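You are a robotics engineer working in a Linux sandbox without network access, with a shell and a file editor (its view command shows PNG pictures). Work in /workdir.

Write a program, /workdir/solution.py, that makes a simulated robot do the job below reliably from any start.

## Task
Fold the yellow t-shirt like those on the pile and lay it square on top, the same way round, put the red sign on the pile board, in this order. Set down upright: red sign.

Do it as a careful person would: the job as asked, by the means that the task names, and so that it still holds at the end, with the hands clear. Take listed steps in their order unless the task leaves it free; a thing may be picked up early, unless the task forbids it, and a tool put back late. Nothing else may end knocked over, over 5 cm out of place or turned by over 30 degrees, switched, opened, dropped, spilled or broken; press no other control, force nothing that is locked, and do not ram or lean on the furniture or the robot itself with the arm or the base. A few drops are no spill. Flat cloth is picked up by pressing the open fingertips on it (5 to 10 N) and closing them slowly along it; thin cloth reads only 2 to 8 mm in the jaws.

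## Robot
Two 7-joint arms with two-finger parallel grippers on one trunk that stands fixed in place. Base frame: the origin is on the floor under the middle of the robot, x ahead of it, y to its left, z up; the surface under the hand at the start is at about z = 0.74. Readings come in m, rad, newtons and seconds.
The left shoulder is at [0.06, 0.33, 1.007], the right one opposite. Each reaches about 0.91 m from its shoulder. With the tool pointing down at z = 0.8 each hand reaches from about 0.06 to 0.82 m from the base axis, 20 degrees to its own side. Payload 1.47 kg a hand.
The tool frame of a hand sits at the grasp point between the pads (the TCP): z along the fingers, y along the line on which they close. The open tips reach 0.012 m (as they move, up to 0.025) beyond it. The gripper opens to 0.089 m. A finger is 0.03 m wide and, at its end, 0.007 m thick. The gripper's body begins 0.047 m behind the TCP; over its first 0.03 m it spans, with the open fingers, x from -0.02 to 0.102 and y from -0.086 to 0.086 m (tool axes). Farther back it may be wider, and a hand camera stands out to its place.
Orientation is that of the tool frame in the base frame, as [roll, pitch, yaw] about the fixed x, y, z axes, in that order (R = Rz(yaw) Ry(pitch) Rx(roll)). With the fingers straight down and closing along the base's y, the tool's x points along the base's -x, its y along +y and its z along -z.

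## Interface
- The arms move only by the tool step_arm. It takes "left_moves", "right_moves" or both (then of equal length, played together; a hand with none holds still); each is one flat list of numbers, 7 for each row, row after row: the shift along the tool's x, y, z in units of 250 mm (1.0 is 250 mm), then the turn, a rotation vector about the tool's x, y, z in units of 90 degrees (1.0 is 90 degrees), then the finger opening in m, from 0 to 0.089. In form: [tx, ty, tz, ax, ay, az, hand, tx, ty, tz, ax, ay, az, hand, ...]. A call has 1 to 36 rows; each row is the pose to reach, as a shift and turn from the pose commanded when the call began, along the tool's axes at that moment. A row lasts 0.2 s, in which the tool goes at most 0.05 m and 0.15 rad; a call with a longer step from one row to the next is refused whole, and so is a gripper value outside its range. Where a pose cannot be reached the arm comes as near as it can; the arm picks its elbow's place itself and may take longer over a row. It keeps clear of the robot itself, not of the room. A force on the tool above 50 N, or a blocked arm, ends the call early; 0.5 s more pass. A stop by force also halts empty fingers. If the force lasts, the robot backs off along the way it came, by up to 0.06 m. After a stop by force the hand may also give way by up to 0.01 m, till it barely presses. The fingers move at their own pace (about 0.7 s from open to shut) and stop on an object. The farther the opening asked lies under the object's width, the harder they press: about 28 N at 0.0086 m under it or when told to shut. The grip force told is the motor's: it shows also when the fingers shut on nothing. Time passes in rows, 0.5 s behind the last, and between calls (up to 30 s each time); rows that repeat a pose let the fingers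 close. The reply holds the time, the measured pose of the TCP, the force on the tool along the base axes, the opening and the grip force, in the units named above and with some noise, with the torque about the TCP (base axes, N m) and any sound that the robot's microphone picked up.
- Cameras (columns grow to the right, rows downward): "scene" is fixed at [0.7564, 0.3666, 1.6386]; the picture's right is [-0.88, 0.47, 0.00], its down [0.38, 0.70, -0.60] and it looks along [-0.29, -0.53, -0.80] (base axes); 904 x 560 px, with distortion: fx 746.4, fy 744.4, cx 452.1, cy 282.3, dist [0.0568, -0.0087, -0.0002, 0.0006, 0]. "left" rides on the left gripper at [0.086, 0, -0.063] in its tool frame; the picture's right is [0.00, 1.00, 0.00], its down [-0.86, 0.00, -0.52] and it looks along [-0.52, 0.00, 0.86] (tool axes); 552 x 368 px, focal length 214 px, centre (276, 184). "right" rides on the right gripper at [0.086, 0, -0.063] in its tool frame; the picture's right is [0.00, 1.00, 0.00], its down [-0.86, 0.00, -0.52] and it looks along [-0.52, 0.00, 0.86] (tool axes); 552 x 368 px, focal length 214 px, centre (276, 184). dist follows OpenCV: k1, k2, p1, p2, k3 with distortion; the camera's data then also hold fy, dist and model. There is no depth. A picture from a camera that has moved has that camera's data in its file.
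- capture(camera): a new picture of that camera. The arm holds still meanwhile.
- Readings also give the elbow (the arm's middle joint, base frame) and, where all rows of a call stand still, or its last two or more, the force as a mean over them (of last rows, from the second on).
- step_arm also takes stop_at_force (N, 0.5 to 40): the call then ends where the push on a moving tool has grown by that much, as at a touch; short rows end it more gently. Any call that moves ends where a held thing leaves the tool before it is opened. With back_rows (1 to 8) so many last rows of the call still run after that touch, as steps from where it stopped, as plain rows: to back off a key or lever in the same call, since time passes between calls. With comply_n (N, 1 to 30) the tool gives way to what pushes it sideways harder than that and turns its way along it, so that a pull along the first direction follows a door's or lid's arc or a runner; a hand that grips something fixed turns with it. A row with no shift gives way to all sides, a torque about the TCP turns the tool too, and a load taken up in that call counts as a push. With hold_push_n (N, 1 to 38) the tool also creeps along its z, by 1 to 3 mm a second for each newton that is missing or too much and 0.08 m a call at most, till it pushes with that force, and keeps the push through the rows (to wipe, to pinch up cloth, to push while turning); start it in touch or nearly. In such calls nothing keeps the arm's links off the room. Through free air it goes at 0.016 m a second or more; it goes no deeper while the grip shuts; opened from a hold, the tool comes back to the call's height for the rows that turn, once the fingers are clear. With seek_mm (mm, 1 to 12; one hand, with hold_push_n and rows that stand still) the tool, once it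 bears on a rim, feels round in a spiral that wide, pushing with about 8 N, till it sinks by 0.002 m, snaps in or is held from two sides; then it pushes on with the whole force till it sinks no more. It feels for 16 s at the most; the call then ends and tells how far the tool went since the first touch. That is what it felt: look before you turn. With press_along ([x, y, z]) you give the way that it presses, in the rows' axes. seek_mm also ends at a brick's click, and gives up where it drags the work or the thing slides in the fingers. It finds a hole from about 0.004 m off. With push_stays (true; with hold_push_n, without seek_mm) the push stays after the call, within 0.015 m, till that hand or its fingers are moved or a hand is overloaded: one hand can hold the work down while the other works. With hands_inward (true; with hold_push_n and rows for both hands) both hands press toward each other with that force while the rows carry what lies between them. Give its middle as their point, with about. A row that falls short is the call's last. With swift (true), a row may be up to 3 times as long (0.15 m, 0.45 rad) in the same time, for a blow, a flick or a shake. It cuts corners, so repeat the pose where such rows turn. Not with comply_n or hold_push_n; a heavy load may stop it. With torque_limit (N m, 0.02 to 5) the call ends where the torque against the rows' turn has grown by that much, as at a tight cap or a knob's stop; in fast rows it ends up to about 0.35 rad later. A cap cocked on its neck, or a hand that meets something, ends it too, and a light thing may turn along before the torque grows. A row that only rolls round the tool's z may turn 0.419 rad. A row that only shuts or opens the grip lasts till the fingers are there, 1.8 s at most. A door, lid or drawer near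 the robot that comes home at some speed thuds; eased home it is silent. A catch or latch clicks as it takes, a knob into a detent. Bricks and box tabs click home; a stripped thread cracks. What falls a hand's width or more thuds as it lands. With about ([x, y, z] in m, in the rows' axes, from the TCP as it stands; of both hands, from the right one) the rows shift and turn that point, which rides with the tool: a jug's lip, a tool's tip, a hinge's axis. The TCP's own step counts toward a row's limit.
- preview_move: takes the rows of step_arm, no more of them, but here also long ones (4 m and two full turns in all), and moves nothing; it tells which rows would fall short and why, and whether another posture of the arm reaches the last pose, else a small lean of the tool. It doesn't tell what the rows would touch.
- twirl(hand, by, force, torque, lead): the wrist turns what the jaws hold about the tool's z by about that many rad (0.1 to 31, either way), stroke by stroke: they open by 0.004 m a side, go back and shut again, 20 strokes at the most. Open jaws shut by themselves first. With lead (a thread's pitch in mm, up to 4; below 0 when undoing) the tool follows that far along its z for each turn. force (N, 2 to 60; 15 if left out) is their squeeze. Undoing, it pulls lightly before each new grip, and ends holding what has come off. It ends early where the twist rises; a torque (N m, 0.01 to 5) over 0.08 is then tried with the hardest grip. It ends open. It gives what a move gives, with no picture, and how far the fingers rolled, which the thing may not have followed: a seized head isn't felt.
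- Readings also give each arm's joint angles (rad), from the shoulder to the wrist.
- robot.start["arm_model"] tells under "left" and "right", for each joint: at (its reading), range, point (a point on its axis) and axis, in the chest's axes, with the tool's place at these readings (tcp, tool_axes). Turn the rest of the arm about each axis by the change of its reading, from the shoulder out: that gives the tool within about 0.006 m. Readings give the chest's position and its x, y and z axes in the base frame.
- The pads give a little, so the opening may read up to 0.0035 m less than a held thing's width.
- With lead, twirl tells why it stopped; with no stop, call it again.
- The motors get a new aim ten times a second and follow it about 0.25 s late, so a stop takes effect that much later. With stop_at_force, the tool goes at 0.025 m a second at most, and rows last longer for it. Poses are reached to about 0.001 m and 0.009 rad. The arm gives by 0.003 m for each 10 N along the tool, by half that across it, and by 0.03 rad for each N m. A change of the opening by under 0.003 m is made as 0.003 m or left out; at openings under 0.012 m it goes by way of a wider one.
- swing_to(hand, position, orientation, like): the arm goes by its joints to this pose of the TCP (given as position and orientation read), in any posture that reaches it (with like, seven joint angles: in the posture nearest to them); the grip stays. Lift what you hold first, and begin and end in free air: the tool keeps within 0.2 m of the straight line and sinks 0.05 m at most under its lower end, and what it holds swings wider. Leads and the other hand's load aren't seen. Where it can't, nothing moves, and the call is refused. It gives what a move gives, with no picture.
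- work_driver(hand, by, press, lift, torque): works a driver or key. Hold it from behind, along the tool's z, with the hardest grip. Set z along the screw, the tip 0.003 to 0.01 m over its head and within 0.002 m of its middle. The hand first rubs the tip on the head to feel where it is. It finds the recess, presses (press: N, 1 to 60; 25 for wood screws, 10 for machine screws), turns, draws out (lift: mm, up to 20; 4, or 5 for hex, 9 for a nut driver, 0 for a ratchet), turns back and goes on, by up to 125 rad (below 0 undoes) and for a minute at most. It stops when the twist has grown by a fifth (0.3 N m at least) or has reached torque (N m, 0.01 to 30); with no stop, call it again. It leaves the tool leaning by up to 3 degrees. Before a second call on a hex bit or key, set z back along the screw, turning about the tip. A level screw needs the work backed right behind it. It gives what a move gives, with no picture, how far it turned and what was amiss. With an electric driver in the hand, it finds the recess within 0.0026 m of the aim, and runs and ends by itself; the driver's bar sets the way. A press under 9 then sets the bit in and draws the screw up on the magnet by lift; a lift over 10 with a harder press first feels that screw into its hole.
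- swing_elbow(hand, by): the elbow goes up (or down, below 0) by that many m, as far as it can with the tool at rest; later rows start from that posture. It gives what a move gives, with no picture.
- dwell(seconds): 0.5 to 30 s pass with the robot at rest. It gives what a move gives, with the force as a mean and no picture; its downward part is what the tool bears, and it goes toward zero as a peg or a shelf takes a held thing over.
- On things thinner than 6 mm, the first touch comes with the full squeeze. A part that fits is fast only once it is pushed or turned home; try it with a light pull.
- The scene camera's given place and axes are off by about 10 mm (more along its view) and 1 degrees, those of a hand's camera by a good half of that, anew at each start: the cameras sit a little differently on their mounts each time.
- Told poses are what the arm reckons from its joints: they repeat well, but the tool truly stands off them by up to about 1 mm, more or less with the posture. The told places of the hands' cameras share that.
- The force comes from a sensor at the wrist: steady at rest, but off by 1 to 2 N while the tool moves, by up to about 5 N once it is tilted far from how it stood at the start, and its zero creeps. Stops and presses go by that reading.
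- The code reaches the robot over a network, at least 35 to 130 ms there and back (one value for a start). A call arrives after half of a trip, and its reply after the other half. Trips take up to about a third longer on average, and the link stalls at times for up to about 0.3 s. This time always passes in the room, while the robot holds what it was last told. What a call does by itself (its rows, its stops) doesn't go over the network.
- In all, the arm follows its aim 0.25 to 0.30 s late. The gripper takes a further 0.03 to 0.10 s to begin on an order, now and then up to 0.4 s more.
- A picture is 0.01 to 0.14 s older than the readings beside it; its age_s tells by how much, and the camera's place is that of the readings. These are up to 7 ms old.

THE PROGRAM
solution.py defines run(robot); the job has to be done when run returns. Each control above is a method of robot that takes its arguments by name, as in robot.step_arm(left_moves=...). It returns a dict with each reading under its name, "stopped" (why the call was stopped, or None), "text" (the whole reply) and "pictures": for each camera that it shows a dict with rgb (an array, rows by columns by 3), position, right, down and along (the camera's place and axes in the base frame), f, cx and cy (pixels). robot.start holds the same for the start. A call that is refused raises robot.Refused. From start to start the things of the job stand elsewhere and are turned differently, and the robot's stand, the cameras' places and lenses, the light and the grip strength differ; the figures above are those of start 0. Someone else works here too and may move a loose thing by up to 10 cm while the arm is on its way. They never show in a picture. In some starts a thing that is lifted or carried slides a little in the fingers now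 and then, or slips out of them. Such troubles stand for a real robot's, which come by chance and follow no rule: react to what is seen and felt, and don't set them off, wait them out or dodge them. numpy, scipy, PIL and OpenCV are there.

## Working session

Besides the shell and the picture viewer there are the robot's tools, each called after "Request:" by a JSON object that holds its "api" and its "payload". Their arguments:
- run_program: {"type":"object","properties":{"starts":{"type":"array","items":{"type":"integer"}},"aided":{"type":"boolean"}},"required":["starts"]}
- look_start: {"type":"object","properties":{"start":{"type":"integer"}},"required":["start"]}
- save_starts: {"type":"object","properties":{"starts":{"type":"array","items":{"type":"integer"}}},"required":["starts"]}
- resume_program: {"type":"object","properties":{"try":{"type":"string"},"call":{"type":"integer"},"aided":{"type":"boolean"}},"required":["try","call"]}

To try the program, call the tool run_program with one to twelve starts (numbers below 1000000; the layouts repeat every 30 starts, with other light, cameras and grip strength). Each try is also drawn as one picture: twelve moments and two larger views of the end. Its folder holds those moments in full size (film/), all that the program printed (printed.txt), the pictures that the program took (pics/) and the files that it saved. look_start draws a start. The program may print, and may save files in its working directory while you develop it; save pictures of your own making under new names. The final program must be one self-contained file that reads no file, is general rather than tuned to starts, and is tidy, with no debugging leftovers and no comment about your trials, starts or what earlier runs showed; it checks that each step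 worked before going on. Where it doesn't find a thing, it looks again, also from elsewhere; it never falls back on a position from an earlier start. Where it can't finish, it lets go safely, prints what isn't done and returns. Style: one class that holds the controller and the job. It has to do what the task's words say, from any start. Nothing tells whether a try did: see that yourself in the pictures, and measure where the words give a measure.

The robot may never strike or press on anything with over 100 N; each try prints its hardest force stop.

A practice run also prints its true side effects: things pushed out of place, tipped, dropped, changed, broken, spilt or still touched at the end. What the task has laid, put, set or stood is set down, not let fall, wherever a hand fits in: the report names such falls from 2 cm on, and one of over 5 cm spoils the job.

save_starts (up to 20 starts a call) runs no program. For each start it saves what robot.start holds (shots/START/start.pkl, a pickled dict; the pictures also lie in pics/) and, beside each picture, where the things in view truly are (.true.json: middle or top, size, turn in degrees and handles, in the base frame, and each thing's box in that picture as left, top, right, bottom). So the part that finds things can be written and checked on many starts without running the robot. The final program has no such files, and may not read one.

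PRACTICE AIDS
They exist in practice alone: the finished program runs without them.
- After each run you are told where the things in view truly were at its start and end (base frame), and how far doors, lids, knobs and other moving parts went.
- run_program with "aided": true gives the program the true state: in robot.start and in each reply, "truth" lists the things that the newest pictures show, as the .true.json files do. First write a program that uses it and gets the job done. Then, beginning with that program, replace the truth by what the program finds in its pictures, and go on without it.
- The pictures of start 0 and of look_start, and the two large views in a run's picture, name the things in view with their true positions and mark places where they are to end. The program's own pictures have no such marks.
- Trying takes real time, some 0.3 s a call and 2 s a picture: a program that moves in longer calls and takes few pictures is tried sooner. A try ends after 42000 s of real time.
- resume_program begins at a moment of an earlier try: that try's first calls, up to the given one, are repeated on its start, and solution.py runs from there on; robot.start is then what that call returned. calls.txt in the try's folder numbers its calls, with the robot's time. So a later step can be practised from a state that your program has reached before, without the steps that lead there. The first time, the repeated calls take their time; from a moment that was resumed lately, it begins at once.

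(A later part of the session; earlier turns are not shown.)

```bash
cd /workdir && cat src/20_vision.py src/30_table.py
```

```text
    # ---- Pictures ----

    def snap(self, hand):
        return dict(self.robot.capture(camera=hand)["pictures"][hand], hand=hand)

    def camera(self, picture, mount=None):
        """Where a picture was taken from, and its axes as columns."""
        mount = self.mount[picture["hand"]] if mount is None else mount
        axes = np.column_stack([picture["right"], picture["down"], picture["along"]])
        place = picture["position"] + axes @ mount[:3]
        return place, axes @ Rotation.from_rotvec(mount[3:]).as_matrix()

    def top_view(self, picture, height):
        """The picture laid onto a level plane, and the cells that it shows past the fingers."""
        place, axes = self.camera(picture)
        rays = (GRID - place[:2]) @ axes[:2] + (height - place[2]) * axes[2]
        depth = np.maximum(rays[..., 2], 1e-3)
        column = (picture["cx"] - 0.5 + picture["f"] * rays[..., 0] / depth).astype(np.float32)
        row = (picture["cy"] - 0.5 + picture["f"] * rays[..., 1] / depth).astype(np.float32)
        rgb = np.asarray(picture["rgb"], np.uint8)
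        aside = np.abs(column - picture["cx"])
        fingers = (row > 200) & (aside > 62) & (aside < row - 60)
        seen = (aside < rgb.shape[1] / 2 - 2) & (row > 1) & (row < 305) & ~fingers
        return cv2.remap(rgb, column, row, cv2.INTER_LINEAR, borderMode=cv2.BORDER_REPLICATE), seen

    def calibrate(self, pictures):
        """Find how the cameras sit on their mounts: rays to the same spot have to cross."""
        height = TABLE + 0.03
        sift = cv2.SIFT_create(contrastThreshold=0.01)
        features = []
        for picture in pictures:
            rgb, seen = self.top_view(picture, height)
            grey = cv2.cvtColor(rgb, cv2.COLOR_RGB2GRAY)
            points = sift.detect(grey, cv2.erode(np.uint8(seen), np.ones((7, 7))))
            points = list({point.pt: point for point in points}.values())
            for point in points:
                point.angle = 0
            points, looks = sift.compute(grey, points)
            spots = ORIGIN + CELL * np.array([point.pt for point in points]).reshape(-1, 2)
            place, axes = self.camera(picture)
            rays = (np.column_stack([spots, np.full(len(spots), height)]) - place) @ axes
            features.append((spots, rays / np.linalg.norm(rays, axis=1, keepdims=True), looks))
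        pairs = []
        for a, b in itertools.combinations(range(len(pictures)), 2):
            if min(len(features[a][0]), len(features[b][0])) < 10:
                continue
            matches = cv2.BFMatcher().knnMatch(features[a][2], features[b][2], k=2)
            found = [(best.queryIdx, best.trainIdx) for best, other in matches
                     if best.distance < 0.7 * other.distance]
            i, j = np.array(found, int).reshape(-1, 2).T
            near = np.linalg.norm(features[a][0][i] - features[b][0][j], axis=1) < 0.08
            pairs.append((a, b, features[a][1][i[near]], features[b][1][j[near]]))
        spread = np.tile([0.005] * 3 + [0.01] * 3, 2)

        def misses(values):
            mounts = dict(zip(HANDS, (values * spread).reshape(2, 6)))
            cameras = [self.camera(picture, mounts[picture["hand"]]) for picture in pictures]
            gaps = [0.3 * values]
            for a, b, rays_a, rays_b in pairs:
                across = np.cross(rays_a @ cameras[a][1].T, rays_b @ cameras[b][1].T)
                across /= np.maximum(np.linalg.norm(across, axis=1, keepdims=True), 0.1)
                gaps.append(across @ (cameras[a][0] - cameras[b][0]) / 0.001)
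            return np.concatenate(gaps)

        values = np.zeros(12)
        for scale in (3.0, 0.7):
            values = least_squares(misses, values, loss="cauchy", f_scale=scale).x
        self.mount = dict(zip(HANDS, (values * spread).reshape(2, 6)))

    def balance(self, pictures):
        """Cancel each camera's colour cast and brightness; nothing on the table is less red than its top."""
        middle = (np.abs(GRID[..., 0] - 0.6) < 0.18) & (np.abs(GRID[..., 1]) < 0.5)
        for hand in HANDS:
            views = [self.top_view(picture, TABLE) for picture in pictures if picture["hand"] == hand]
            rgb = np.concatenate([view[seen & middle] for view, seen in views])
            low, high = np.percentile(rgb[:, 0], [15, 55])
            self.gain[hand] = TABLE_COLOUR / np.median(rgb[(rgb[:, 0] >= low) & (rgb[:, 0] <= high)], axis=0)

    def colours(self, pictures, height):
        """Colour masks of a level plane, each cell from the picture that sees it steepest."""
        rgb = np.zeros(GRID.shape[:2] + (3,), np.float32)
        least = np.full(GRID.shape[:2], np.inf)
        for picture in pictures:
            view, seen = self.top_view(picture, height)
            place = self.camera(picture)[0]
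            slant = np.linalg.norm(GRID - place[:2], axis=2) / (place[2] - height)
            steeper = seen & (slant < least)
            rgb[steeper], least[steeper] = view[steeper] * self.gain[picture["hand"]], slant[steeper]
        red, green, blue = np.moveaxis(cv2.GaussianBlur(rgb, (0, 0), 0.7) + 4, 2, 0)
        warmth, yellowness = (red - green) / (red + green), (green - blue) / (green + blue)
        seen = np.isfinite(least)
        return {
            "seen": seen,
            "yellow": seen & (yellowness > 0.29) & (warmth > -0.09) & (warmth < 0.22),
            "green": seen & (warmth < -0.05) & (yellowness < 0.25) & (green > 30) & (red < 180),
            "red": seen & (warmth > 0.25) & (yellowness < 0.14) & (red > 55),
        }

    # ---- Masks ----

    @staticmethod
    def distance(mask):
        """Each cell's distance from a mask."""
        return CELL * cv2.distanceTransform(np.uint8(~mask), cv2.DIST_L2, 5)

    @staticmethod
    def area(mask):
        return np.count_nonzero(mask) * CELL ** 2

    @staticmethod
    def closed(mask):
        return cv2.morphologyEx(np.uint8(mask), cv2.MORPH_CLOSE, np.ones((5, 5))) > 0

    @staticmethod
    def polygon(corners):
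        mask = np.zeros(GRID.shape[:2], np.uint8)
        cv2.fillPoly(mask, [np.int32(np.round(16 * (corners - ORIGIN) / CELL))], 1, shift=4)
        return mask > 0

    @staticmethod
    def cell(point):
        index = np.round((point - ORIGIN) / CELL).astype(int)[::-1]
        return tuple(np.clip(index, 0, np.array(GRID.shape[:2]) - 1))

    def blobs(self, mask, least_area):
        """A mask's separate parts with their holes filled, the largest first."""
        mask = cv2.morphologyEx(np.uint8(mask), cv2.MORPH_OPEN, np.ones((3, 3)))
        contours = cv2.findContours(mask, cv2.RETR_EXTERNAL, cv2.CHAIN_APPROX_SIMPLE)[0]
        return [self.polygon(ORIGIN + CELL * contour[:, 0])
                for contour in sorted(contours, key=cv2.contourArea, reverse=True)
                if cv2.contourArea(contour) * CELL ** 2 > least_area]

    def rectangle(self, mask):
        """The middle, the long axis, and the length and width of the rectangle round a mask."""
        middle, size, angle = cv2.minAreaRect(np.float32(GRID[mask]))
        axis = np.array([np.cos(np.radians(angle)), np.sin(np.radians(angle))])
        axis = axis if size[0] > size[1] else self.across(axis)
        return np.array(middle), axis, np.array(sorted(size, reverse=True))

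    def local(self, origin, axis):
        """Each cell's place along an axis and to the left of it."""
        return (GRID - origin) @ axis, (GRID - origin) @ self.across(axis)

    # ---- The table ----

    def survey(self):
        """Look round: calibrate the cameras, and find the table's edge, the pile and room to work."""
        for hand in (RIGHT, LEFT):
            self.swing_home(hand)
        pictures = []
        for x, y, z, yaw, ahead, toe in [
            (0.48, 0.18, 1.0, 30, -10, 10), (0.55, 0.25, 1.03, 90, 10, 30),
            (0.52, 0.17, 1.0, 200, 25, 0), (0.56, 0.15, 0.98, 270, 10, -5),
            (0.55, 0.36, 1.03, 130, 5, 15),
        ]:
            self.move({hand: self.aim((x, SIDE[hand] * y), z, yaw, self.toe(hand, toe, ahead), WIDE)
                       for hand in HANDS})
            pictures += [self.snap(hand) for hand in HANDS]
        self.calibrate(pictures)
        self.balance(pictures)
        view = self.colours(pictures, TABLE)
        top = view["green"][np.abs(GRID[:, 0, 1]) < 0.35].mean(axis=0) > 0.4
        yellow = self.blobs(view["yellow"] & (GRID[..., 0] < GRID[0, top.argmax(), 0] + 0.6), 0.015)
        if not top.any() or len(yellow) < 2:
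            raise RuntimeError("the table with its shirts isn't in sight")
        self.edge = GRID[0, top.argmax(), 0]
        pile = min(yellow, key=lambda blob: view["green"][self.distance(blob) < 0.02].mean())
        self.pile = self.rectangle(pile)
        self.blocked = np.zeros(GRID.shape[:2], bool)
        self.map_room(view)
        self.measure_pile()

    def map_room(self, view):
        """Mark what stands on the table, and find the middle of the widest free lane."""
        loose = view["yellow"] & ~self.on_pile(0.03) | view["red"]
        shown = view["seen"] & (self.distance(loose) > 0.015)
        things = cv2.morphologyEx(np.uint8(shown & ~view["green"]), cv2.MORPH_OPEN, np.ones((4, 4)))
        self.blocked[shown] = things[shown]
        on_table = self.blocked & (np.abs(GRID[..., 0] - self.edge - 0.265) < 0.255)
        self.blocked = sum(self.blobs(on_table, 0.004), np.zeros_like(on_table))
        # The pile's board is flat; anything else may be tall and overhang its foot.
        tall = self.blocked & ~self.on_pile(0.15)
        self.room = np.minimum(self.distance(self.blocked) - 0.01, self.distance(tall) - 0.035)
        taken = (self.room[:, GRID[0, :, 0] < self.edge + 0.46] < 0).any(axis=1)
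        width = self.distance((taken | (np.abs(GRID[:, 0, 1]) > 0.45))[:, None])
        self.lane = GRID[width.argmax(), 0, 1]

    def over_pile(self):
        """A picture from straight above the pile."""
        self.move({RIGHT: self.aim(self.pile[0] - [0.04, 0.05], 0.99, 90, self.toe(RIGHT, 25), WIDE)})
        return self.snap(RIGHT)

    def pile_top(self, height):
        """The pile's mask, and the middle of the print that shows on it."""
        view = self.colours([self.over_pile()], height)
        near = self.blobs(view["yellow"] & (np.linalg.norm(GRID - self.pile[0], axis=2) < 0.25), 0.018)
        if not near:
            raise RuntimeError("the pile isn't in sight")
        hull = self.polygon(cv2.convexHull(np.float32(GRID[near[0]]))[:, 0])
        prints = self.blobs(view["green"] & (self.distance(~hull) > 0.006), 0.0008)
        return near[0], GRID[prints[0]].mean(axis=0) if prints else None

    def measure_pile(self):
        """The pile's middle, the direction of its collars, and its length and width."""
        mask, self.chest = self.pile_top(PILE_TOP - 0.01)
        if self.chest is None:
            raise RuntimeError("the pile's top shirt can't be made out")
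        middle, axis, size = self.rectangle(mask)
        self.pile = middle, axis * np.sign(axis @ (middle - self.chest)), size

    def on_pile(self, margin):
        middle, axis, size = self.pile
        along, aside = self.local(middle, axis)
        return (np.abs(along) < size[0] / 2 + margin) & (np.abs(aside) < size[1] / 2 + margin)

    def find_shirt(self, view, least_area=0.008):
        blobs = self.blobs(self.closed(view["yellow"] & ~self.on_pile(0.025)), least_area)
        return blobs[0] if blobs else None

    def look(self, height=0.004):
        """The shirt's mask from above, and whether the print on its chest shows."""
        for shift in (0, 0.2, -0.2):
            self.move({hand: self.aim((self.edge + 0.22, self.lane + shift + SIDE[hand] * 0.17), 1.04,
                                      90, self.toe(hand, 20), WIDE) for hand in HANDS})
            view = self.colours([self.snap(hand) for hand in HANDS], TABLE + height)
            shirt = self.find_shirt(view)
            if shirt is not None:
                self.map_room(view)
                return shirt, self.area(shirt & view["green"]) > 0.0006
        raise RuntimeError("the shirt isn't in sight")

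    # ---- The sign ----

    def see_sign(self):
        """The sign's middle, long axis and size in a new picture of the right hand, or None."""
        red = self.colours([self.snap(RIGHT)], TABLE + 0.022)["red"]
        blobs = self.blobs(self.closed(red) & (np.abs(GRID[..., 0] - self.edge - 0.27) < 0.29), 0.0006)
        return self.rectangle(blobs[0]) if blobs else None

    def sign_top(self, picture, middle, axis):
        """Where the fallen sign's top points. Its label is a word, a gap and a figure."""
        along, aside = self.local(middle, axis)
        band = np.abs(aside) < 0.007
        red, green, _ = self.top_view(picture, TABLE + 0.022)[0][band].T + 1.0
        pale = np.array([(green / red)[np.abs(along[band] - place) < 0.002].mean()
                         for place in np.linspace(-0.025, 0.025, 51)])
        label = np.flatnonzero(pale >= (pale.min() + pale.max()) / 2)
        inside = np.linspace(label[0], label[-1], 41)[6:-6].astype(int)
        return self.across(axis if pale[inside].argmin() > len(inside) / 2 else -axis)

    def search_sign(self):
        self.move({RIGHT: self.aim(z=max(self.pose[RIGHT][2], 0.93)), LEFT: self.rest(LEFT)})
        self.unwind()
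        for x, y in ((0.12, -0.36), (0.12, -0.58), (0.12, -0.1), (0.32, -0.4), (0.3, -0.05)):
            self.move({RIGHT: self.aim((self.edge + x, y), 1.0, 90, self.toe(RIGHT, 15), WIDE)})
            sign = self.see_sign()
            if sign is not None:
                return sign
        raise RuntimeError("the sign isn't in sight")

    def grip_sign(self):
        """Go down over the sign, shut the jaws, and tell whether they hold it."""
        if self.move({RIGHT: self.aim(z=TABLE + 0.014)}, stop_at_force=6):
            self.move({RIGHT: self.aim(grip=0), "rows": 2})
            if self.reading["right_width"] > 0.015:
                return True
        self.move({RIGHT: self.aim(grip=WIDE)}, {RIGHT: self.aim(z=TABLE + 0.13)})
        return False

    def set_sign_down(self, opening):
        if self.holds(RIGHT):
            self.move({RIGHT: self.aim(z=TABLE + 0.009)}, stop_at_force=4)
        self.move({RIGHT: self.aim(grip=opening), "rows": 2}, {RIGHT: self.aim(z=TABLE + 0.1), "pace": 0.025},
                  {RIGHT: self.aim(z=TABLE + 0.15, lean=(0, 0), grip=WIDE)})

    def erect_sign(self, middle, axis):
        """Take the fallen sign by its ends, the camera over its top, and tip it back onto its foot."""
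        top = self.sign_top(self.snap(RIGHT), middle, axis)
        yaw = np.clip((205 - np.degrees(np.arctan2(top[1], top[0]))) % 360 - 25, 0, 305)
        self.move({RIGHT: self.aim(middle, TABLE + 0.1, yaw, grip=WIDE)}, {RIGHT: self.aim(z=TABLE + 0.05)})
        if self.grip_sign():
            spot = self.edge + 0.06, min(middle[1], -0.35)
            self.move({RIGHT: self.aim(z=TABLE + 0.044)}, {RIGHT: self.aim(spot, yaw=90), "pace": 0.015},
                      {RIGHT: self.aim(z=TABLE + 0.05, lean=self.toe(RIGHT, 68))})
            self.set_sign_down(WIDE)

    def take_sign(self):
        """Grip the upright sign across its faces, wherever it is by the time the hand gets there."""
        sign = None
        for _ in range(12):
            middle, axis, _ = sign or self.search_sign()
            hover = self.aim(middle, TABLE + 0.07, self.yaw_for(RIGHT, self.across(axis), 100), (0, 0), 0.07)
            self.move({RIGHT: hover + [0, 0, 0.06, 0, 0, 0, 0]}, {RIGHT: hover})
            sign = self.see_sign()
            if sign is None or np.linalg.norm(sign[0] - middle) > 0.006 or abs(sign[1] @ axis) < 0.99:
                continue
            if sign[2][1] > SIGN_THICK:
                self.erect_sign(*sign[:2])
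            elif self.grip_sign():
                return
            sign = None
        raise RuntimeError("the sign couldn't be picked up")

    def move_sign(self, spot, axis):
        """Carry the sign low over the table to a spot, and tell whether it stands upright there."""
        self.take_sign()
        yaw = self.yaw_for(RIGHT, self.across(axis), 100)
        way = [(self.edge + 0.06, self.pose[RIGHT][1]), (self.edge + 0.06, spot[1]), spot]
        self.move({RIGHT: self.aim(z=TABLE + 0.042)},
                  *({RIGHT: self.aim(xy, yaw=yaw), "pace": 0.015} for xy in way))
        held = self.holds(RIGHT)
        self.set_sign_down(0.045)
        sign = self.see_sign()
        return held and sign and np.linalg.norm(sign[0] - spot) < 0.015 and sign[2][1] < SIGN_THICK

    def park_sign(self):
        """Get the sign out of the way of the sleeves."""
        free = (self.distance(self.blocked) > 0.07) & (GRID[..., 1] < self.lane - 0.44)
        spots = GRID[free & (np.abs(GRID[..., 0] - self.edge - 0.08) < 0.025)]
        if len(spots):
            spot = spots[np.linalg.norm(spots - [self.edge + 0.07, self.lane - 0.5], axis=1).argmin()]
            any(self.move_sign(spot, np.array([0, 1])) for _ in range(4))

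    def place_sign(self):
        """Stand the sign on the bare part of the board."""
        for _ in range(6):
            view = self.colours([self.over_pile()], TABLE + 0.009)
            boards = self.blobs(view["seen"] & ~view["green"] & ~view["red"] & self.on_pile(0.13), 0.04)
            if not boards:
                continue
            middle, axis, _ = self.pile
            room = np.minimum(self.distance(~boards[0]), self.distance(view["yellow"]) - 0.02)
            along, aside = self.local(middle, axis)
            room = np.where((np.abs(aside) < 0.05) & (along < 0) & ~self.on_pile(0), room, 0)
            best = (room - 0.1 * np.abs(aside)).argmax()
            if room.flat[best] > 0.015 and self.move_sign(GRID.reshape(-1, 2)[best], self.across(axis)):
                return
        raise RuntimeError("the sign doesn't stand on the board")
```

```bash
cd /workdir && cat src/40_cloth.py
```

```text
    # ---- Handling cloth ----

    def pinch_pose(self, hand, point, wanted, tilt, facing):
        """Fingertips on the table at a point, and their closing direction.

        As the reach demands, the hand is tilted about its closing line, and then turned.
        """
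        for turn in np.radians([0, 15, -15, 30, -30, 45, -45, 60, -60]):
            closing = np.cos(turn) * wanted + np.sin(turn) * self.across(wanted)
            ahead = self.across(closing)
            ahead *= np.sign(ahead @ (point - SHOULDER[hand][:2]))
            for degrees in range(tilt, 50, 4):
                sine = np.sin(np.radians(degrees))
                pose = self.aim(point + 0.02 * sine * ahead, TABLE + 0.015 * sine,
                                self.yaw_for(hand, closing, facing), degrees * ahead, 0)
                if self.reaches(hand, pose + [*(0.02 * closing), 0.03, 0, 0, 0, 0]):
                    return pose, closing
        raise RuntimeError("the cloth lies out of reach")

    def has_room(self, point):
        return self.room[self.cell(point)] > 0

    def pinch(self, spots, opening=0.04, sweep=True, tilt=0, facing=130, height=0.003):
        """Pinch up cloth that lies so high; spots maps hands to a point and the closing direction.

        With sweep, one finger stays on the point and the other comes in from that direction,
        so that an edge is taken without pulling at the rest.
        """
        shut, start = {}, {}
        for hand, (point, closing) in spots.items():
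            shut[hand], closing = self.pinch_pose(hand, point, closing, tilt, facing)
            middle = point + sweep * closing * opening / 2
            tips = middle + closing * opening / 2, middle - closing * opening / 2
            if TABLE + height < PILE_TOP and not all(map(self.has_room, tips)):
                raise RuntimeError("there is no room for the fingers")
            start[hand] = shut[hand] + [*(middle - point), height + 0.002, 0, 0, 0, opening]
        self.unwind()
        idle = {hand: self.rest(hand) for hand in HANDS if hand not in spots and not self.holds(hand)}
        above = lambda lift: {hand: start[hand] + [0, 0, lift, 0, 0, 0, 0] for hand in spots}
        if not self.move({**idle, **above(0.12)}, above(0.06)):
            raise RuntimeError("the hand was stopped on its way down")
        self.move(start, stop_at_force=8)
        if any(self.pose[hand][2] > start[hand][2] + 0.018 for hand in spots):
            self.move(above(0.12))
            return False
        closed = {hand: self.aim(shut[hand][:2], grip=0) for hand in spots}
        self.move({hand: self.aim() for hand in spots} | {"rows": 2}, closed | {"rows": 5}, closed,
                  hold_push_n=7)
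        if all(map(self.holds, spots)):
            return True
        self.let_go({hand: np.zeros(2) for hand in spots})
        return False

    def let_go(self, strokes):
        """Open the hands, stroke the pinched edge down flat, and lift them off."""
        ends = {hand: self.pose[hand][:2] + stroke for hand, stroke in strokes.items()}
        self.move({hand: self.aim(grip=0.022) for hand in ends},
                  {hand: self.aim(end, grip=0.03) for hand, end in ends.items()} | {"pace": 0.02},
                  {hand: self.aim(z=self.pose[hand][2] + 0.12) for hand in ends})

    def abreast(self, x, z, span, ahead, aside=0):
        """Poses that hold a line square across the lane."""
        return {hand: self.aim((x, self.lane + aside + SIDE[hand] * span / 2), z, 90, self.toe(hand, 25, ahead))
                for hand in HANDS}

    def stretch(self, x, z, span, most, force):
        """Lift what both hands hold, and draw them apart until it is taut; give their distance."""
        self.carry({hand: self.aim(z=max(self.pose[hand][2], TABLE + 0.1)) for hand in HANDS},
                   self.abreast(x, z, span, 20))
        if abs(self.reading["left_ft_force"][1] - self.reading["right_ft_force"][1]) < force:
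            self.move(self.abreast(x, z, most, 20) | {"pace": 0.01}, stop_at_force=force)
        if not all(map(self.holds, HANDS)):
            raise RuntimeError("the shirt slipped")
        return self.pose[LEFT][1] - self.pose[RIGHT][1]

    def lay_down(self, span, drop, end, aside=0):
        """Lay what hangs between the hands onto the table, drawing it toward the robot."""
        far = min(end + drop + 0.08, self.edge + 0.46)
        self.carry(self.abreast(far, TABLE + drop + 0.06, span, 45, aside) | {"pace": 0.03},
                   self.abreast(far, TABLE + drop + 0.05, span, 45, aside) | {"rows": 2},
                   self.abreast(end + 0.065, TABLE + 0.07, span, 5, aside) | {"pace": 0.04},
                   self.abreast(end, TABLE + 0.02, span, 0, aside) | {"pace": 0.03})
        self.let_go({hand: np.array([-0.04, 0]) for hand in HANDS})
        self.laid_at = end

    def pinch_corner(self, hand, shirt, direction):
        """Pinch the shirt's farthest point in a direction."""
        free = (self.room > 0.02) & (GRID[..., 0] > self.edge + 0.03)
        points = GRID[shirt & free & (np.linalg.norm(GRID - SHOULDER[hand][:2], axis=2) < 0.845)]
        if not len(points):
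            raise RuntimeError("the shirt doesn't lie free on the table")
        reach = points @ direction
        end = points[reach > reach.max() - 0.003].mean(axis=0)
        outward = self.unit(end - points[np.linalg.norm(points - end, axis=1) < 0.04].mean(axis=0))
        ahead = self.unit(outward + 2 * self.unit(end - SHOULDER[hand][:2]))
        return self.pinch({hand: (end - 0.016 * outward, self.across(ahead))}, 0.045, sweep=False)

    def take_lowest(self, holder, height):
        """Let the shirt hang from one hand, lay out its tail, and pinch the tip with the other."""
        hand = RIGHT if holder == LEFT else LEFT
        self.carry({holder: self.aim(z=self.pose[holder][2] + 0.09), hand: self.rest(hand)},
                   {holder: self.aim((self.edge + 0.36, self.lane), 1.28, 110, self.toe(holder, 10, 55))},
                   {holder: self.aim((self.edge / 2 + 0.16, self.lane + SIDE[holder] * 0.11), TABLE + height,
                                     lean=self.toe(holder, 20))})
        for _ in range(3):
            self.move({hand: self.aim((self.edge + 0.25, self.lane + SIDE[hand] * 0.15), 1.0, 90,
                                      self.toe(hand, 20), WIDE)})
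            shirt = self.find_shirt(self.colours([self.snap(hand)], TABLE + 0.004), 0.002)
            if shirt is not None and self.pinch_corner(hand, shirt, [0.95, SIDE[hand] * 0.3]):
                return
        raise RuntimeError("the shirt's lowest corner couldn't be pinched")

    # ---- Spreading ----

    def shirt_outline(self, half, place):
        """An outline laid with its collar at (x, y) and its length at an angle."""
        points = np.array(half + [(down, -out) for down, out in half[::-1]])
        axis = np.array([np.cos(place[2]), np.sin(place[2])])
        return place[:2] + points @ np.array([axis, self.across(axis)])

    def fit(self, mismatch, guess, steps):
        simplex = np.vstack([guess, guess + np.diag(steps)])
        result = minimize(mismatch, guess, method="Nelder-Mead",
                          options={"initial_simplex": simplex, "xatol": 5e-4, "fatol": 1e-3})
        return result.x, result.fun

    def fit_diagonal(self, shirt, line):
        """Match the shirt as it lies when it was held by a cuff and the opposite hem corner."""
        beyond = (GRID[..., 0] > line + 0.08) & (self.room > 0.01)

        def mismatch(place):
            model = self.polygon(self.shirt_outline(OUTLINE, place))
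            return self.area((model ^ shirt) & beyond) / max(self.area(shirt & beyond), 0.01)

        fits = []
        for side, ahead in itertools.product((1, -1), (-0.03, 0, 0.03)):
            cuff, hem = np.array(CUFF) * [1, side], np.array(HEM) * [1, -side]
            angle = -side * np.pi / 2 - np.arctan2(*(cuff - hem)[::-1])
            middle = Rotation.from_euler("z", angle).apply([*(cuff + hem) / 2, 0])[:2]
            guess = np.array([line + ahead - middle[0], GRID[shirt][:, 1].mean() - middle[1], angle])
            place, left_over = self.fit(mismatch, guess, [0.015, 0.015, 0.08])
            fits.append((place, left_over + (abs(place[2] - angle) > 0.4)))
        return min(fits, key=lambda found: found[1])

    def fit_flat(self, shirt):
        """Match the shirt as it lies flat with its collar near, whatever its sleeves do."""
        def mismatch(place):
            missing = self.polygon(self.shirt_outline(TRUNK, place)) & ~shirt
            extra = shirt & ~self.polygon(self.shirt_outline(OUTLINE, place))
            return self.area(missing | extra) / self.area(shirt)

        points = GRID[shirt]
        guess = np.array([points[:, 0].max() - HEM[0], points[:, 1].mean(), 0])
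        return self.fit(mismatch, guess, [0.015, 0.015, 0.08])

    def edge_near(self, shirt, point, outward):
        """Where the shirt really ends on the line through a point."""
        along, aside = self.local(point, outward)
        strip = shirt & (np.abs(aside) < 0.006) & (np.abs(along) < 0.04)
        if not strip.any() or along[strip].max() > 0.035:
            raise RuntimeError("the shirt's edge isn't where it should be")
        return point + outward * along[strip].max()

    def take_diagonal(self, shirt, face_up):
        """Get hold of two opposite corners, stretch the shirt between them, and lay it down.

        The shirt ends face down if the left hand has the wearer's right side.
        """
        points = GRID[shirt] - GRID[shirt].mean(axis=0)
        heaped = self.area(shirt) < 0.075
        farthest = self.unit(points[np.linalg.norm(points, axis=1).argmax()])
        if not self.pinch_corner(LEFT, shirt, farthest if heaped else [0.7, -0.7 if face_up else 0.7]):
            return
        self.take_lowest(LEFT, 0.09 if heaped else 0.22)
        if heaped:
            self.let_go({LEFT: np.zeros(2)})
            self.take_lowest(RIGHT, 0.22)
        self.lay_diagonal()

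    def lay_diagonal(self, aside=0):
        """Stretch the shirt between the corners that the hands hold, and lay it down."""
        span = np.linalg.norm(self.pose[LEFT][:3] - self.pose[RIGHT][:3])
        span = self.stretch(self.edge + 0.25, 1.12, span, 0.58, 2.5) - 0.01
        at_hands = np.abs(np.abs(GRID[..., 1] - self.lane - aside) - span / 2) < 0.01
        free = GRID[at_hands & (self.room < 0)][:, 0].min(initial=1) - 0.02 - self.edge
        self.lay_down(span, 0.28, self.edge + np.clip(free, 0.05, 0.08 if span > 0.49 else 0.12), aside)

    @staticmethod
    def top_edge(out):
        """How far below the collar the top edge runs, so far out from the middle."""
        return np.interp(out, (SEAM[1], CUFF[1]), (SEAM[0], CUFF[0]))

    def shoulder_spots(self, shirt, place, out, depth):
        """For each hand a point on the top edge, so far out and so deep in the cloth, and the way out."""
        top = np.array([self.top_edge(out), out])
        points = self.shirt_outline([top, top + self.across(self.unit(np.subtract(SEAM, NECK)))], place)
        ends = [(points[0], points[1] - points[0]), (points[3], points[2] - points[3])]
        return {hand: (self.edge_near(shirt, point, outward) - depth * outward, outward)
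                for hand, (point, outward) in zip(HANDS, sorted(ends, key=lambda end: -end[0][1]))}

    def shift_diagonal(self, shirt, place):
        """If a shoulder lies too near to something, lay the shirt again farther aside; tell whether it did."""
        tips = [tip for tip, _ in self.shoulder_spots(shirt, place, 0.145, -0.017).values()]
        if all(map(self.has_room, tips)):
            return False
        away = np.sign(self.lane - min(tips, key=lambda tip: self.room[self.cell(tip)])[1])
        for shift in away * np.arange(0.03, 0.125, 0.01):
            if all(self.room[self.cell(tip + [0, shift])] > 0.015 for tip in tips):
                break
        if not all(self.pinch_corner(hand, shirt, [-0.4, SIDE[hand]]) for hand in HANDS):
            raise RuntimeError("a corner of the shirt couldn't be pinched")
        middle = (self.pose[LEFT][1] + self.pose[RIGHT][1]) / 2
        self.lay_diagonal(np.clip(middle + shift - self.lane, -0.12, 0.12))
        return True

    def lay_by_shoulders(self, shirt, place, out, depth):
        """Take the shirt by its top edge and lay it flat, collar near; tell whether the pinch held."""
        if not self.pinch(self.shoulder_spots(shirt, place, out, depth), depth + 0.015, facing=100):
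            return False
        span = np.linalg.norm(self.pose[LEFT][:2] - self.pose[RIGHT][:2])
        span = self.stretch(self.edge + 0.3, 1.2, span, span + 0.03, 2.5)
        self.lay_down(span, HEM[0] - self.top_edge(out), self.edge + self.top_edge(out) + depth)
        return True

    def shoulders_flat(self, shirt, place):
        top = self.polygon(self.shirt_outline(OUTLINE[:4] + [ARMPIT], place))
        return self.distance(shirt)[top].max() < 0.018

    def spread(self):
        """Bring the shirt to lie flat and face down; give its collar's place and its long axis."""
        lays, gripped = 0, True
        while self.reading["time_s"] < LAST_SPREAD:
            shirt, face_up = self.look()
            flat, flaw = self.fit_flat(shirt)
            diagonal, diagonal_flaw = self.fit_diagonal(shirt, max(self.laid_at, self.edge))
            if flaw < 0.022 + 0.01 * lays and not face_up and self.shoulders_flat(shirt, flat):
                return flat[:2], np.array([np.cos(flat[2]), np.sin(flat[2])])
            lays += 1
            try:
                if diagonal_flaw < 0.1 and lays <= 3:
                    if not self.shift_diagonal(shirt, diagonal):
                        gripped = self.lay_by_shoulders(shirt, diagonal, 0.145, 0.02 if gripped else 0.026)
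                        lays = 1 if gripped else lays
                elif flaw < 0.14 and not face_up and lays <= 4:
                    gripped = self.lay_by_shoulders(shirt, flat, *((0.18, 0.016) if gripped else (0.165, 0.024)))
                else:
                    lays = 0
                    self.take_diagonal(shirt, face_up)
            except self.troubles:
                self.put_down()
        raise RuntimeError("the shirt couldn't be spread")

    # ---- Folding ----

    def fold_over(self, goals, height, stroke, toe):
        """Carry what the hands pinch over to their goals in a low arc, and lay it down."""
        steps, strokes = [{} for _ in range(6)], {}
        for hand, goal in goals.items():
            start, way = self.pose[hand], goal - self.pose[hand][:2]
            strokes[hand] = stroke * self.unit(way)
            for step, angle in zip(steps, np.linspace(0, np.pi, 7)[1:]):
                share = (1 - np.cos(angle)) / 2
                rise = share * height + 0.3 * np.linalg.norm(way) * np.sin(angle)
                lean = start[4:6] + share * (self.toe(hand, toe) - start[4:6] if toe else 0)
                step[hand] = self.aim(start[:2] + share * way, start[2] + rise, lean=lean)
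        self.carry(*steps)
        self.let_go(strokes)

    def fold_side(self, hand, collar, axis):
        """Fold in one side: first the hem corner, then the sleeve, then whatever still sticks out."""
        outward = SIDE[hand] * self.across(axis)
        down, out = self.local(collar, axis)
        out = SIDE[hand] * out

        def tip(mask):
            score = np.where(mask & (self.room > 0.008), out, -1)
            return np.array([np.clip(down[score > score.max() - 0.003].mean(), 0.03, HEM[0] - 0.02), score.max()])

        shirt, _ = self.look()
        parts = [(np.abs(down - HEM[0] + 0.03) < 0.008, CREASE_AT_HEM[hand]),
                 ((down > CUFF[0] - 0.015) & (down < 0.25), CREASE_AT_SLEEVE)]
        todo = [(part, crease, tip(shirt & part)) for part, crease in parts]
        misses = 0
        for _ in range(7):
            part, crease, unfolded = todo[0] if todo else (True, CREASE_AT_SLEEVE, tip(shirt))
            if not todo and unfolded[1] < crease + 0.025:
                return
            end = collar + tip(shirt & part) @ [axis, outward]
            inset = 0.024 + 0.008 * misses
            while inset < 0.09 and not self.has_room(end + (0.043 - inset) * outward):
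                inset += 0.005
            misses += 1
            if self.pinch({hand: (end - inset * outward, outward)}, height=0.005):
                goal = collar + unfolded[0] * axis + (2 * crease - unfolded[1] + inset) * outward
                self.fold_over({hand: goal}, 0.014, 0.025, 0)
                todo, misses = todo[1:], 0
            shirt, _ = self.look()
        raise RuntimeError("a side of the shirt doesn't stay folded")

    def fold_half(self, collar, axis):
        """Fold the hem up to the shoulders."""
        down, out = self.local(collar, axis)
        for inset in (0.025, 0.032, 0.04):
            shirt, _ = self.look()
            end = out[shirt & (np.abs(down - down[shirt].max() + 0.035) < 0.008)]
            half = max(np.ptp(end) / 2 - inset - 0.003, 0.044)
            spots, goals = {}, {}
            for hand in HANDS:
                outward = SIDE[hand] * self.across(axis)
                aside = (end.min() + end.max()) / 2 + SIDE[hand] * half
                hem = down[shirt & (np.abs(out - aside) < 0.01)].max(initial=0.3)
                spots[hand] = collar + (hem - inset) * axis + aside * self.across(axis), self.unit(axis + outward)
                goals[hand] = collar + (HEM_SHORT + inset + HEM[0] - min(hem, HEM[0])) * axis + half * outward
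            if self.pinch(spots, tilt=40, facing=170, height=0.006):
                self.fold_over(goals, 0.02, 0, 32)
                return
        raise RuntimeError("the hem couldn't be pinched")

    # ---- Stacking ----

    def misfit(self, shirt, axis):
        """By how much the folded shirt differs in size from the pile, or falls short of a rectangle."""
        size = np.array([np.ptp(place[shirt]) for place in self.local(ORIGIN, axis)])
        return max(np.abs(size - self.pile[2] - 0.005).max(), (size.prod() - self.area(shirt)) / size[0])

    def take_by_crease(self, collar, axis, tolerance):
        """Pinch the folded shirt at its crease, and give the length of its front."""
        down, out = self.local(collar, axis)
        for _ in range(3):
            shirt, _ = self.look(0.012)
            if self.misfit(shirt, axis) > tolerance:
                raise RuntimeError("the shirt isn't folded neatly")
            middle = np.mean(np.percentile(out[shirt], [5, 95]))
            spots = {}
            for hand in HANDS:
                aside = middle + SIDE[hand] * 0.062
                crease = down[shirt & (np.abs(out - aside) < 0.01)].max(initial=0)
                spots[hand] = collar + (crease - 0.03) * axis + aside * self.across(axis), axis
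            if self.pinch(spots, 0.05, tilt=8, facing=270, height=0.012):
                return np.clip(down[shirt & (np.abs(out - middle) < 0.01)].max() + 0.012, 0.21, 0.25)
        raise RuntimeError("the folded shirt couldn't be pinched")

    def stack(self, axis, length):
        """Lift the folded shirt by its crease and lay it onto the pile, which turns it face up."""
        middle, ahead, _ = self.pile
        drop, far, near = length - 0.03, length / 2, 0.03 - length / 2

        def over(along, z, lean):
            return {hand: self.aim(middle + along * ahead + SIDE[hand] * 0.062 * self.across(ahead), z,
                                   self.yaw_for(hand, ahead, 270),
                                   lean * ahead - SIDE[hand] * 8 * self.across(ahead)) for hand in HANDS}

        self.carry({hand: self.aim(self.pose[hand][:2] - 0.06 * axis, TABLE + 0.14) for hand in HANDS},
                   {hand: self.aim(z=PILE_TOP + drop + 0.05) for hand in HANDS},
                   over(0, PILE_TOP + drop + 0.05, 30), over(far + 0.015, PILE_TOP + drop + 0.035, 60),
                   over(far + 0.015, PILE_TOP + drop + 0.025, 60) | {"rows": 2},
                   over(near + 0.04, PILE_TOP + 0.05, 15) | {"pace": 0.03},
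                   over(near, PILE_TOP + 0.02, 10) | {"pace": 0.02})
        self.let_go({hand: -0.04 * ahead for hand in HANDS})

    def offset_on_pile(self):
        """How far the shirt reaches past the pile's edges, or its print lies from the one below."""
        self.move({LEFT: self.rest(LEFT)})
        mask, chest = self.pile_top(PILE_TOP + 0.008)
        middle, axis, size = self.pile
        past = max(np.abs(place[mask]).max() - half for place, half in zip(self.local(middle, axis), size / 2))
        if chest is None:
            return np.inf
        return max(past, 0.6 * abs((chest - self.chest) @ axis), abs((chest - self.chest) @ self.across(axis)))

    def unstack(self):
        """Take the shirt off the pile again, and tell whether it came."""
        middle, axis, _ = self.pile
        for aside in (0, 0.05, -0.05):
            spot = middle - 0.05 * axis + aside * self.across(axis)
            if self.pinch({RIGHT: (spot, self.across(axis))}, 0.06, sweep=False, height=0.075):
                self.put_down()
                return True
        return False
```

```bash
cd /workdir && cat src/50_job.py
```

```text
    # ---- The job ----

    def put_down(self):
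        """Leave the shirt lying in the lane, with both hands open above it."""
        loaded = [hand for hand in HANDS if self.holds(hand)][:1]
        for hand in HANDS:
            if hand not in loaded:
                self.move({hand: self.aim(grip=max(self.pose[hand][6], 0.03))},
                          {hand: self.aim(z=max(self.pose[hand][2], 0.92))}, {hand: self.rest(hand)})
        self.unwind()
        for hand in loaded:
            self.move({hand: self.aim(z=max(self.pose[hand][2], 1.05))},
                      {hand: self.aim((self.edge + 0.34, self.lane), 1.2, 90, (30, 0))},
                      {hand: self.aim((self.edge + 0.16, self.lane), TABLE + 0.05, lean=(0, 0))})
            self.let_go({hand: np.zeros(2)})
            self.move({hand: self.rest(hand)})

    def fold_and_stack(self, attempts=5):
        """Get the shirt onto the pile, starting over after a bad result; tell whether it lies neatly."""
        for attempt in range(attempts):
            carried = False
            try:
                collar, axis = self.spread()
                for hand in HANDS:
                    self.fold_side(hand, collar, axis)
                self.fold_half(collar, axis)
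                self.measure_pile()
                last = attempt == attempts - 1 or self.reading["time_s"] > LAST_REFOLD
                length = self.take_by_crease(collar, axis, np.inf if last else 0.028)
                carried = True
                self.stack(axis, length)
                neat = self.offset_on_pile() < 0.016 + 0.002 * attempt
                if neat or last or not self.unstack():
                    return neat
            except self.troubles as trouble:
                print("Starting over:", trouble)
                dropped = carried and not any(map(self.holds, HANDS))
                self.put_down()
                if dropped:
                    self.unstack()
        raise RuntimeError("the shirt couldn't be folded")

    def do_job(self):
        undone = ["the shirt isn't folded neatly on the pile", "the sign isn't on the board"]
        try:
            self.survey()
            self.park_sign()
            if self.fold_and_stack():
                undone.pop(0)
            self.place_sign()
            undone.pop()
            self.move({hand: self.rest(hand) for hand in HANDS})
        except self.troubles as trouble:
            print("Stopped:", trouble)
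            self.give_up()
        print("Not done: " + "; ".join(undone) if undone else "Done.")

    def give_up(self):
        """Lower whatever is still held, let go, and lift the hands clear."""
        for hand in HANDS:
            try:
                if self.holds(hand):
                    self.move({hand: self.aim(z=TABLE + 0.012)}, stop_at_force=4)
                self.move({hand: self.aim(grip=0.06), "rows": 3}, {hand: self.aim(z=max(self.pose[hand][2], 0.98))})
            except self.troubles as trouble:
                print(f"The {hand} hand couldn't be drawn back:", trouble)
```

```bash
cd /workdir && cat build.sh dev.py dev_log.py sm.py && ls && ls runs | tail -30 && cat mock2.py mock3.py
```

```text
cd /workdir; cat src/*.py dev_log.py starts.py dev.py > solution.py
import traceback, inspect
def print(*a): log("NOTE", *a)
class Dev(ShirtFolder):
    def survey(self):
        super().survey(); log("SURVEY", self.edge, self.lane, self.pile)
    def look(self, *a):
        r = super().look(*a); log("LOOK", "area", round(self.area(r[0]), 4), "star", r[1], "lane", round(self.lane, 3)); return r
    def pinch(self, spots, *a, **k):
        r = super().pinch(spots, *a, **k); log("PINCH", {h: np.round(np.r_[s], 3).tolist() for h, s in spots.items()}, r); return r
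    def fit_flat(self, shirt):
        self._flat = super().fit_flat(shirt); return self._flat
    def fit_diagonal(self, *a):
        r = super().fit_diagonal(*a); log("FIT", self._flat[0].round(3), round(self._flat[1], 3), round(r[1], 3)); return r
    def lay_by_shoulders(self, shirt, place, *a):
        log("RELAY", a); return super().lay_by_shoulders(shirt, place, *a)
    def shift_diagonal(self, *a):
        r = super().shift_diagonal(*a)
        if r: log("NOTE shifted")
        return r
    def lay_diagonal(self, aside=0):
        if aside: log("NOTE aside %.3f" % aside)
        super().lay_diagonal(aside)
    def fold_half(self, *a):
        log("HALF"); super().fold_half(*a)
    def swing_home(self, hand):
        log("SWING", hand); super().swing_home(hand)
    def put_down(self):
        log("TROUBLE", __import__("sys").exc_info()[1]); super().put_down()
    def misfit(self, shirt, axis):
        r = super().misfit(shirt, axis); size = np.array([np.ptp(p[shirt]) for p in self.local(ORIGIN, axis)])
        log("NOTE package", size.round(3), "fill %.2f misfit %.3f" % (self.area(shirt) / size.prod(), r)); return r
    def offset_on_pile(self):
        r = super().offset_on_pile(); log("NOTE offset %.3f" % r); return r
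def job(b, n):
    b.do_job()
def run(robot):
    b = Dev(Spy(robot))
    try: job(b, STARTS.get(tuple(robot.start["left_position"][:2])))
    except Exception: log(traceback.format_exc())

# ======== development wrapper ========
import time as _time
_LOG = open("log.txt", "w")
def log(*a): _LOG.write(" ".join(map(str, a)) + "\n"); _LOG.flush()
class Spy:
    def __init__(s, robot): s.r = robot; s.start = robot.start; s.Refused = robot.Refused; s.n = 0; s.truth = None
    def __getattr__(s, name):
        def call(**kw):
            t = _time.time()
            for k in kw:
                if k.endswith("_moves"): kw[k] = [float(v) for v in kw[k]]
            r = getattr(s.r, name)(**kw); s.n += 1
            if name == "capture":
                s.truth = r.get("truth")
                x = [(t["own_corners"], t["neck"], t.get("lies_open"), t["top_z"]) for t in s.truth or [] if t["name"] == "yellow t-shirt" and "own_corners" in t]
                log(f"#{s.n} pic", kw["camera"], *x)
            elif "time_s" in r:
                hs = [h for h in HANDS if h + "_moves" in kw or kw.get("hand") == h]
                n = max([len(v) // 7 for k, v in kw.items() if k.endswith("_moves")] or [0])
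                log(f"#{s.n} t={r['time_s']:.1f} real={_time.time()-t:.0f} n={n}", *[f"| {h[0]} {np.round(r[h+'_position'],3).tolist()} w={r[h+'_width']} g={r[h+'_grip_force']} f={r[h+'_ft_force']} q={np.round(r[h+'_joint angles'],1).tolist()}" for h in hs])
                for line in r["text"].split("\n"):
                    if line and not line.startswith(("time_s", "left_", "right_", "chest ", "left joints", "right joints", "truth")): log("      TEXT", line[:200])
            return r
        return call
import sys,re,glob
for n in sys.argv[2:]:
    out=[]; k=0
    for l in open(f'runs/{sys.argv[1]}_start{n}/log.txt'):
        w=l.split()
        if l.startswith('#'): k=w[0]
        elif l.startswith('FIT'): out.append(f'{k}:f{w[-2]}/d{w[-1]}')
        elif l.startswith('PINCH'): out.append('p' if w[-1]=='True' else 'PFAIL')
        elif l.startswith('SWING') and k not in (0,'#1'): out.append('~'+w[1][0])
        elif l.startswith('LOOK'): out.append('*' if 'True' in l else '') 
        elif l.startswith(('RELAY','TROUBLE','Runtime','NOTE')) or 'Error' in l or 'Refused' in l: out.append('['+l.strip()[:70].replace('RELAY ','')+']')
        elif 'TEXT' in l and 'changed by as much' not in l: out.append(f'<{k} {l.strip()[5:75]}>')
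    print(n,' '.join(x for x in out if x).replace('[NOTE ','[').replace('(0.145, 0.02)','S').replace('(0.18, 0.016)','R').replace('[TROUBLE None]',''))
a.py
b.py
base.py
build.sh
dev.py
dev_log.py
e.py
fin.py
flat.py
hem.py
kin.py
lib.py
mock.py
mock2.py
mock3.py
off.py
pf.py
pics
piles.py
q.py
runs
shots
show.py
sm.py
solution.py
src
start0
starts.py
strip.py
tools.py
tr.py
truth.py
v
view.py
012_start20
012_start4
012_start5
012_start6
012_start8
012_start9
013_start15
013_start16
013_start18
013_start20
013_start21
013_start22
013_start23
013_start25
013_start26
013_start27
013_start28
013_start9
014_start1020
014_start1026
014_start1027
014_start1028
014_start1032
014_start1038
014_start1039
014_start1040
014_start1042
014_start1044
014_start1045
014_start1047
"""Dry run with synthetic masks: reach, clearance, row limits."""
import sys,os,inspect,numpy as np,runpy
os.chdir('/tmp'); sys.path.insert(0,'/workdir')
from mock import Mock
from truth import things,corners
from scipy.spatial.transform import Rotation as Rot
G=runpy.run_path('/workdir/solution.py'); globals().update({k:v for k,v in G.items() if not k.startswith("__") and k!="print"})
class M(Mock):
    def step_arm(s,**kw):
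        if kw.get('stop_at_force')==2.5:
            for h in HANDS: kw[h+'_moves']=kw[h+'_moves'][:21]
        r=super().step_arm(**kw)
        for h in HANDS:
            if s.r[h+'_width']==0: s.r[h+'_width']=0.026 if any(f.function=='take_sign' for f in inspect.stack(0)) else 0.003
        return s.reply()
def make(n):
    T=things(n); c=np.array(T['yellow t-shirt']['centre'][:2])
    class D(Dev):
        worst=(9,''); far=(0,''); k=0
        def survey(s):
            for h in HANDS: s.swing_home(h)
            s.edge=min((0.275,0.325,0.375),key=lambda v:abs(v-(c[0]-0.24))); s.lane=c[1]-0.03; s.blocked=np.zeros(GRID.shape[:2],bool); s.room=np.ones(GRID.shape[:2])
            p=T['folded yellow t-shirt']; a=np.radians(p['yaw']+90); s.pile=(np.array(p['centre'][:2]),np.array([np.cos(a),np.sin(a)]),np.array([.217,.181])); s.sign=np.array(T['red sign']['centre'][:2]); s.chest=s.pile[0]
        def snap(s,h): return None
        def measure_pile(s): s.over_pile()
        def colours(s,*a):
            z=np.zeros(GRID.shape[:2],bool); return dict(seen=~z,green=~s.polygon(corners(T['pile board'])),yellow=s.on_pile(0),red=z)
        def map_room(s,*a): pass
        def look(s,*a): return super().look(*a)[0],getattr(s,'j',0)==2 and n%2==0
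        def see_sign(s): return s.sign,np.array([0,1.]),(.06,.026)
        def pile_top(s,h): s.over_pile(); return s.on_pile(0),s.chest
        def move_sign(s,spot,axis):
            super().move_sign(spot,axis); s.sign=spot; return True
        def find_shirt(s,v,*a):
            f=[x.function for x in inspect.stack(0)]; e,l=s.edge,s.lane; flat=np.array([e,l,0.05*(n%3-1)])
            if 'take_lowest' in f: return s.polygon(np.array([[e+.05,l-.05],[e+.05,l+.05],[e+.36,l-0.02]]))
            if not {'fold_side','fold_half','take_by_crease'}&set(f):
                s.j=getattr(s,'j',0)+1
                if s.j==1: return np.linalg.norm(GRID-c,axis=2)<0.11
                if s.j==2: return s.polygon(s.shirt_outline([(0.05,.24),(.13,.162),(.36,.162)],flat))
                if s.j==3:
                    side=1 if n%2 else -1; cuff,hem=np.array(CUFF)*[1,side],np.array(HEM)*[1,-side]; a=-side*np.pi/2-np.arctan2(*(cuff-hem)[::-1]); m=Rot.from_euler('z',a).apply([*(cuff+hem)/2,0])[:2]
                    return s.polygon(s.shirt_outline(OUTLINE,np.array([s.laid_at-m[0],l-m[1],a])))&(GRID[...,0]>s.laid_at)
                if s.j==4: return s.polygon(s.shirt_outline(OUTLINE[:-2]+[(.183,.14),(.435,.14)],flat))
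                return s.polygon(s.shirt_outline(OUTLINE,flat))
            if 'fold_side' in f:
                s.k+=1
                if s.k%3: return s.polygon(s.shirt_outline(OUTLINE if n%2 else TRUNK,flat))
            if 'fold_side' in f or 'fold_half' in f: return s.polygon(s.shirt_outline([(0,.092),(.435,.06)],flat))
            if 'take_by_crease' in f: return s.polygon(s.shirt_outline([(0,.092),(.229,.092)],flat))
            return s.polygon(s.shirt_outline(TRUNK,flat))
        def plan(s,steps):
            rows=super().plan(steps); who='/'.join(x.function for x in inspect.stack(0)[2:5])
            for r in rows:
                s.worst=min(s.worst,(round(s.clearance(r),3),who))
                for h in HANDS:
                    tcp,turn=s.tool(h,r[h]); al=turn.apply([0,0,1]); arm=tcp-SHOULDER[h]
                    s.far=max(s.far,(round(np.linalg.norm(arm-0.247*al-0.076*s.unit(arm-(arm@al)*al)),3),who))
            return rows
    return D
for n in map(int,sys.argv[1:]):
    m=M(n); b=make(n)(Spy(m))
    try: job(b,n); e=''
    except RuntimeError as x: e=str(x)+' '+'/'.join(f.name for f in __import__('traceback').extract_tb(x.__traceback__)[2:])
    print(n,round(m.t),*b.worst,*b.far,e)
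print({l for l in open('/tmp/log.txt') if 'TROUBLE' in l or 'NOTE St' in l or 'NOTE Not' in l})
"""Dry run with synthetic masks: reach, clearance, row limits."""
import sys,os,inspect,numpy as np,runpy
os.chdir('/tmp'); sys.path.insert(0,'/workdir')
from mock import Mock
from truth import things,corners
from scipy.spatial.transform import Rotation as Rot
G=runpy.run_path('/workdir/solution.py'); globals().update({k:v for k,v in G.items() if not k.startswith("__") and k!="print"})
class M(Mock):
    def step_arm(s,**kw):
        if kw.get('stop_at_force')==2.5:
            for h in HANDS: kw[h+'_moves']=kw[h+'_moves'][:21]
        r=super().step_arm(**kw)
        for h in HANDS:
            if s.r[h+'_width']==0: s.r[h+'_width']=0.026 if any(f.function=='take_sign' for f in inspect.stack(0)) else 0.003
        return s.reply()
def make(n):
    T=things(n); c=np.array(T['yellow t-shirt']['centre'][:2])
    class D(Dev):
        worst=(9,''); far=(0,''); k=0
        def survey(s):
            for h in HANDS: s.swing_home(h)
            s.edge=min((0.275,0.325,0.375),key=lambda v:abs(v-(c[0]-0.24))); s.lane=c[1]-0.03; s.blocked=np.zeros(GRID.shape[:2],bool); s.room=s.distance((np.abs(GRID[...,1]-s.lane)>0.18)&(GRID[...,0]>s.edge+0.11))-0.01
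            p=T['folded yellow t-shirt']; a=np.radians(p['yaw']+90); s.pile=(np.array(p['centre'][:2]),np.array([np.cos(a),np.sin(a)]),np.array([.217,.181])); s.sign=np.array(T['red sign']['centre'][:2]); s.chest=s.pile[0]
        def snap(s,h): return None
        def lay_diagonal(s,a=0): s.sh=a; super().lay_diagonal(a)
        def measure_pile(s): s.over_pile()
        def colours(s,*a):
            z=np.zeros(GRID.shape[:2],bool); return dict(seen=~z,green=~s.polygon(corners(T['pile board'])),yellow=s.on_pile(0),red=z)
        def map_room(s,*a): pass
        def look(s,*a): return super().look(*a)[0],getattr(s,'j',0)==2 and n%2==0
        def see_sign(s): return s.sign,np.array([0,1.]),(.06,.026)
        def pile_top(s,h): s.over_pile(); return s.on_pile(0),s.chest
        def move_sign(s,spot,axis):
            super().move_sign(spot,axis); s.sign=spot; return True
        def find_shirt(s,v,*a):
            f=[x.function for x in inspect.stack(0)]; e,l=s.edge,s.lane; flat=np.array([e,l,0.05*(n%3-1)])
            if 'take_lowest' in f: return s.polygon(np.array([[e+.05,l-.05],[e+.05,l+.05],[e+.36,l-0.02]]))
            if not {'fold_side','fold_half','take_by_crease'}&set(f):
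                s.j=getattr(s,'j',0)+1
                if s.j==1: return np.linalg.norm(GRID-c,axis=2)<0.11
                if s.j==2: return s.polygon(s.shirt_outline([(0.05,.24),(.13,.162),(.36,.162)],flat))
                if s.j in (3,4):
                    side=1 if n%2 else -1; cuff,hem=np.array(CUFF)*[1,side],np.array(HEM)*[1,-side]; a=-side*np.pi/2-np.arctan2(*(cuff-hem)[::-1]); m=Rot.from_euler('z',a).apply([*(cuff+hem)/2,0])[:2]
                    return s.polygon(s.shirt_outline(OUTLINE,np.array([s.laid_at-m[0],l-m[1]+(s.j==4)*getattr(s,"sh",0),a])))&(GRID[...,0]>s.laid_at)
                if s.j==5: return s.polygon(s.shirt_outline(OUTLINE[:-2]+[(.183,.14),(.435,.14)],flat))
                return s.polygon(s.shirt_outline(OUTLINE,flat))
            if 'fold_side' in f:
                s.k+=1
                if s.k%3: return s.polygon(s.shirt_outline(OUTLINE if n%2 else TRUNK,flat))
            if 'fold_side' in f or 'fold_half' in f: return s.polygon(s.shirt_outline([(0,.092),(.435,.06)],flat))
            if 'take_by_crease' in f: return s.polygon(s.shirt_outline([(0,.092),(.229,.092)],flat))
            return s.polygon(s.shirt_outline(TRUNK,flat))
        def plan(s,steps):
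            rows=super().plan(steps); who='/'.join(x.function for x in inspect.stack(0)[2:5])
            for r in rows:
                s.worst=min(s.worst,(round(s.clearance(r),3),who))
                for h in HANDS:
                    tcp,turn=s.tool(h,r[h]); al=turn.apply([0,0,1]); arm=tcp-SHOULDER[h]
                    s.far=max(s.far,(round(np.linalg.norm(arm-0.247*al-0.076*s.unit(arm-(arm@al)*al)),3),who))
            return rows
    return D
for n in map(int,sys.argv[1:]):
    m=M(n); b=make(n)(Spy(m))
    try: job(b,n); e=''
    except RuntimeError as x: e=str(x)+' '+'/'.join(f.name for f in __import__('traceback').extract_tb(x.__traceback__)[2:])
    print(n,round(m.t),*b.worst,*b.far,e)
print({l for l in open('/tmp/log.txt') if 'TROUBLE' in l or 'NOTE St' in l or 'NOTE Not' in l})
```

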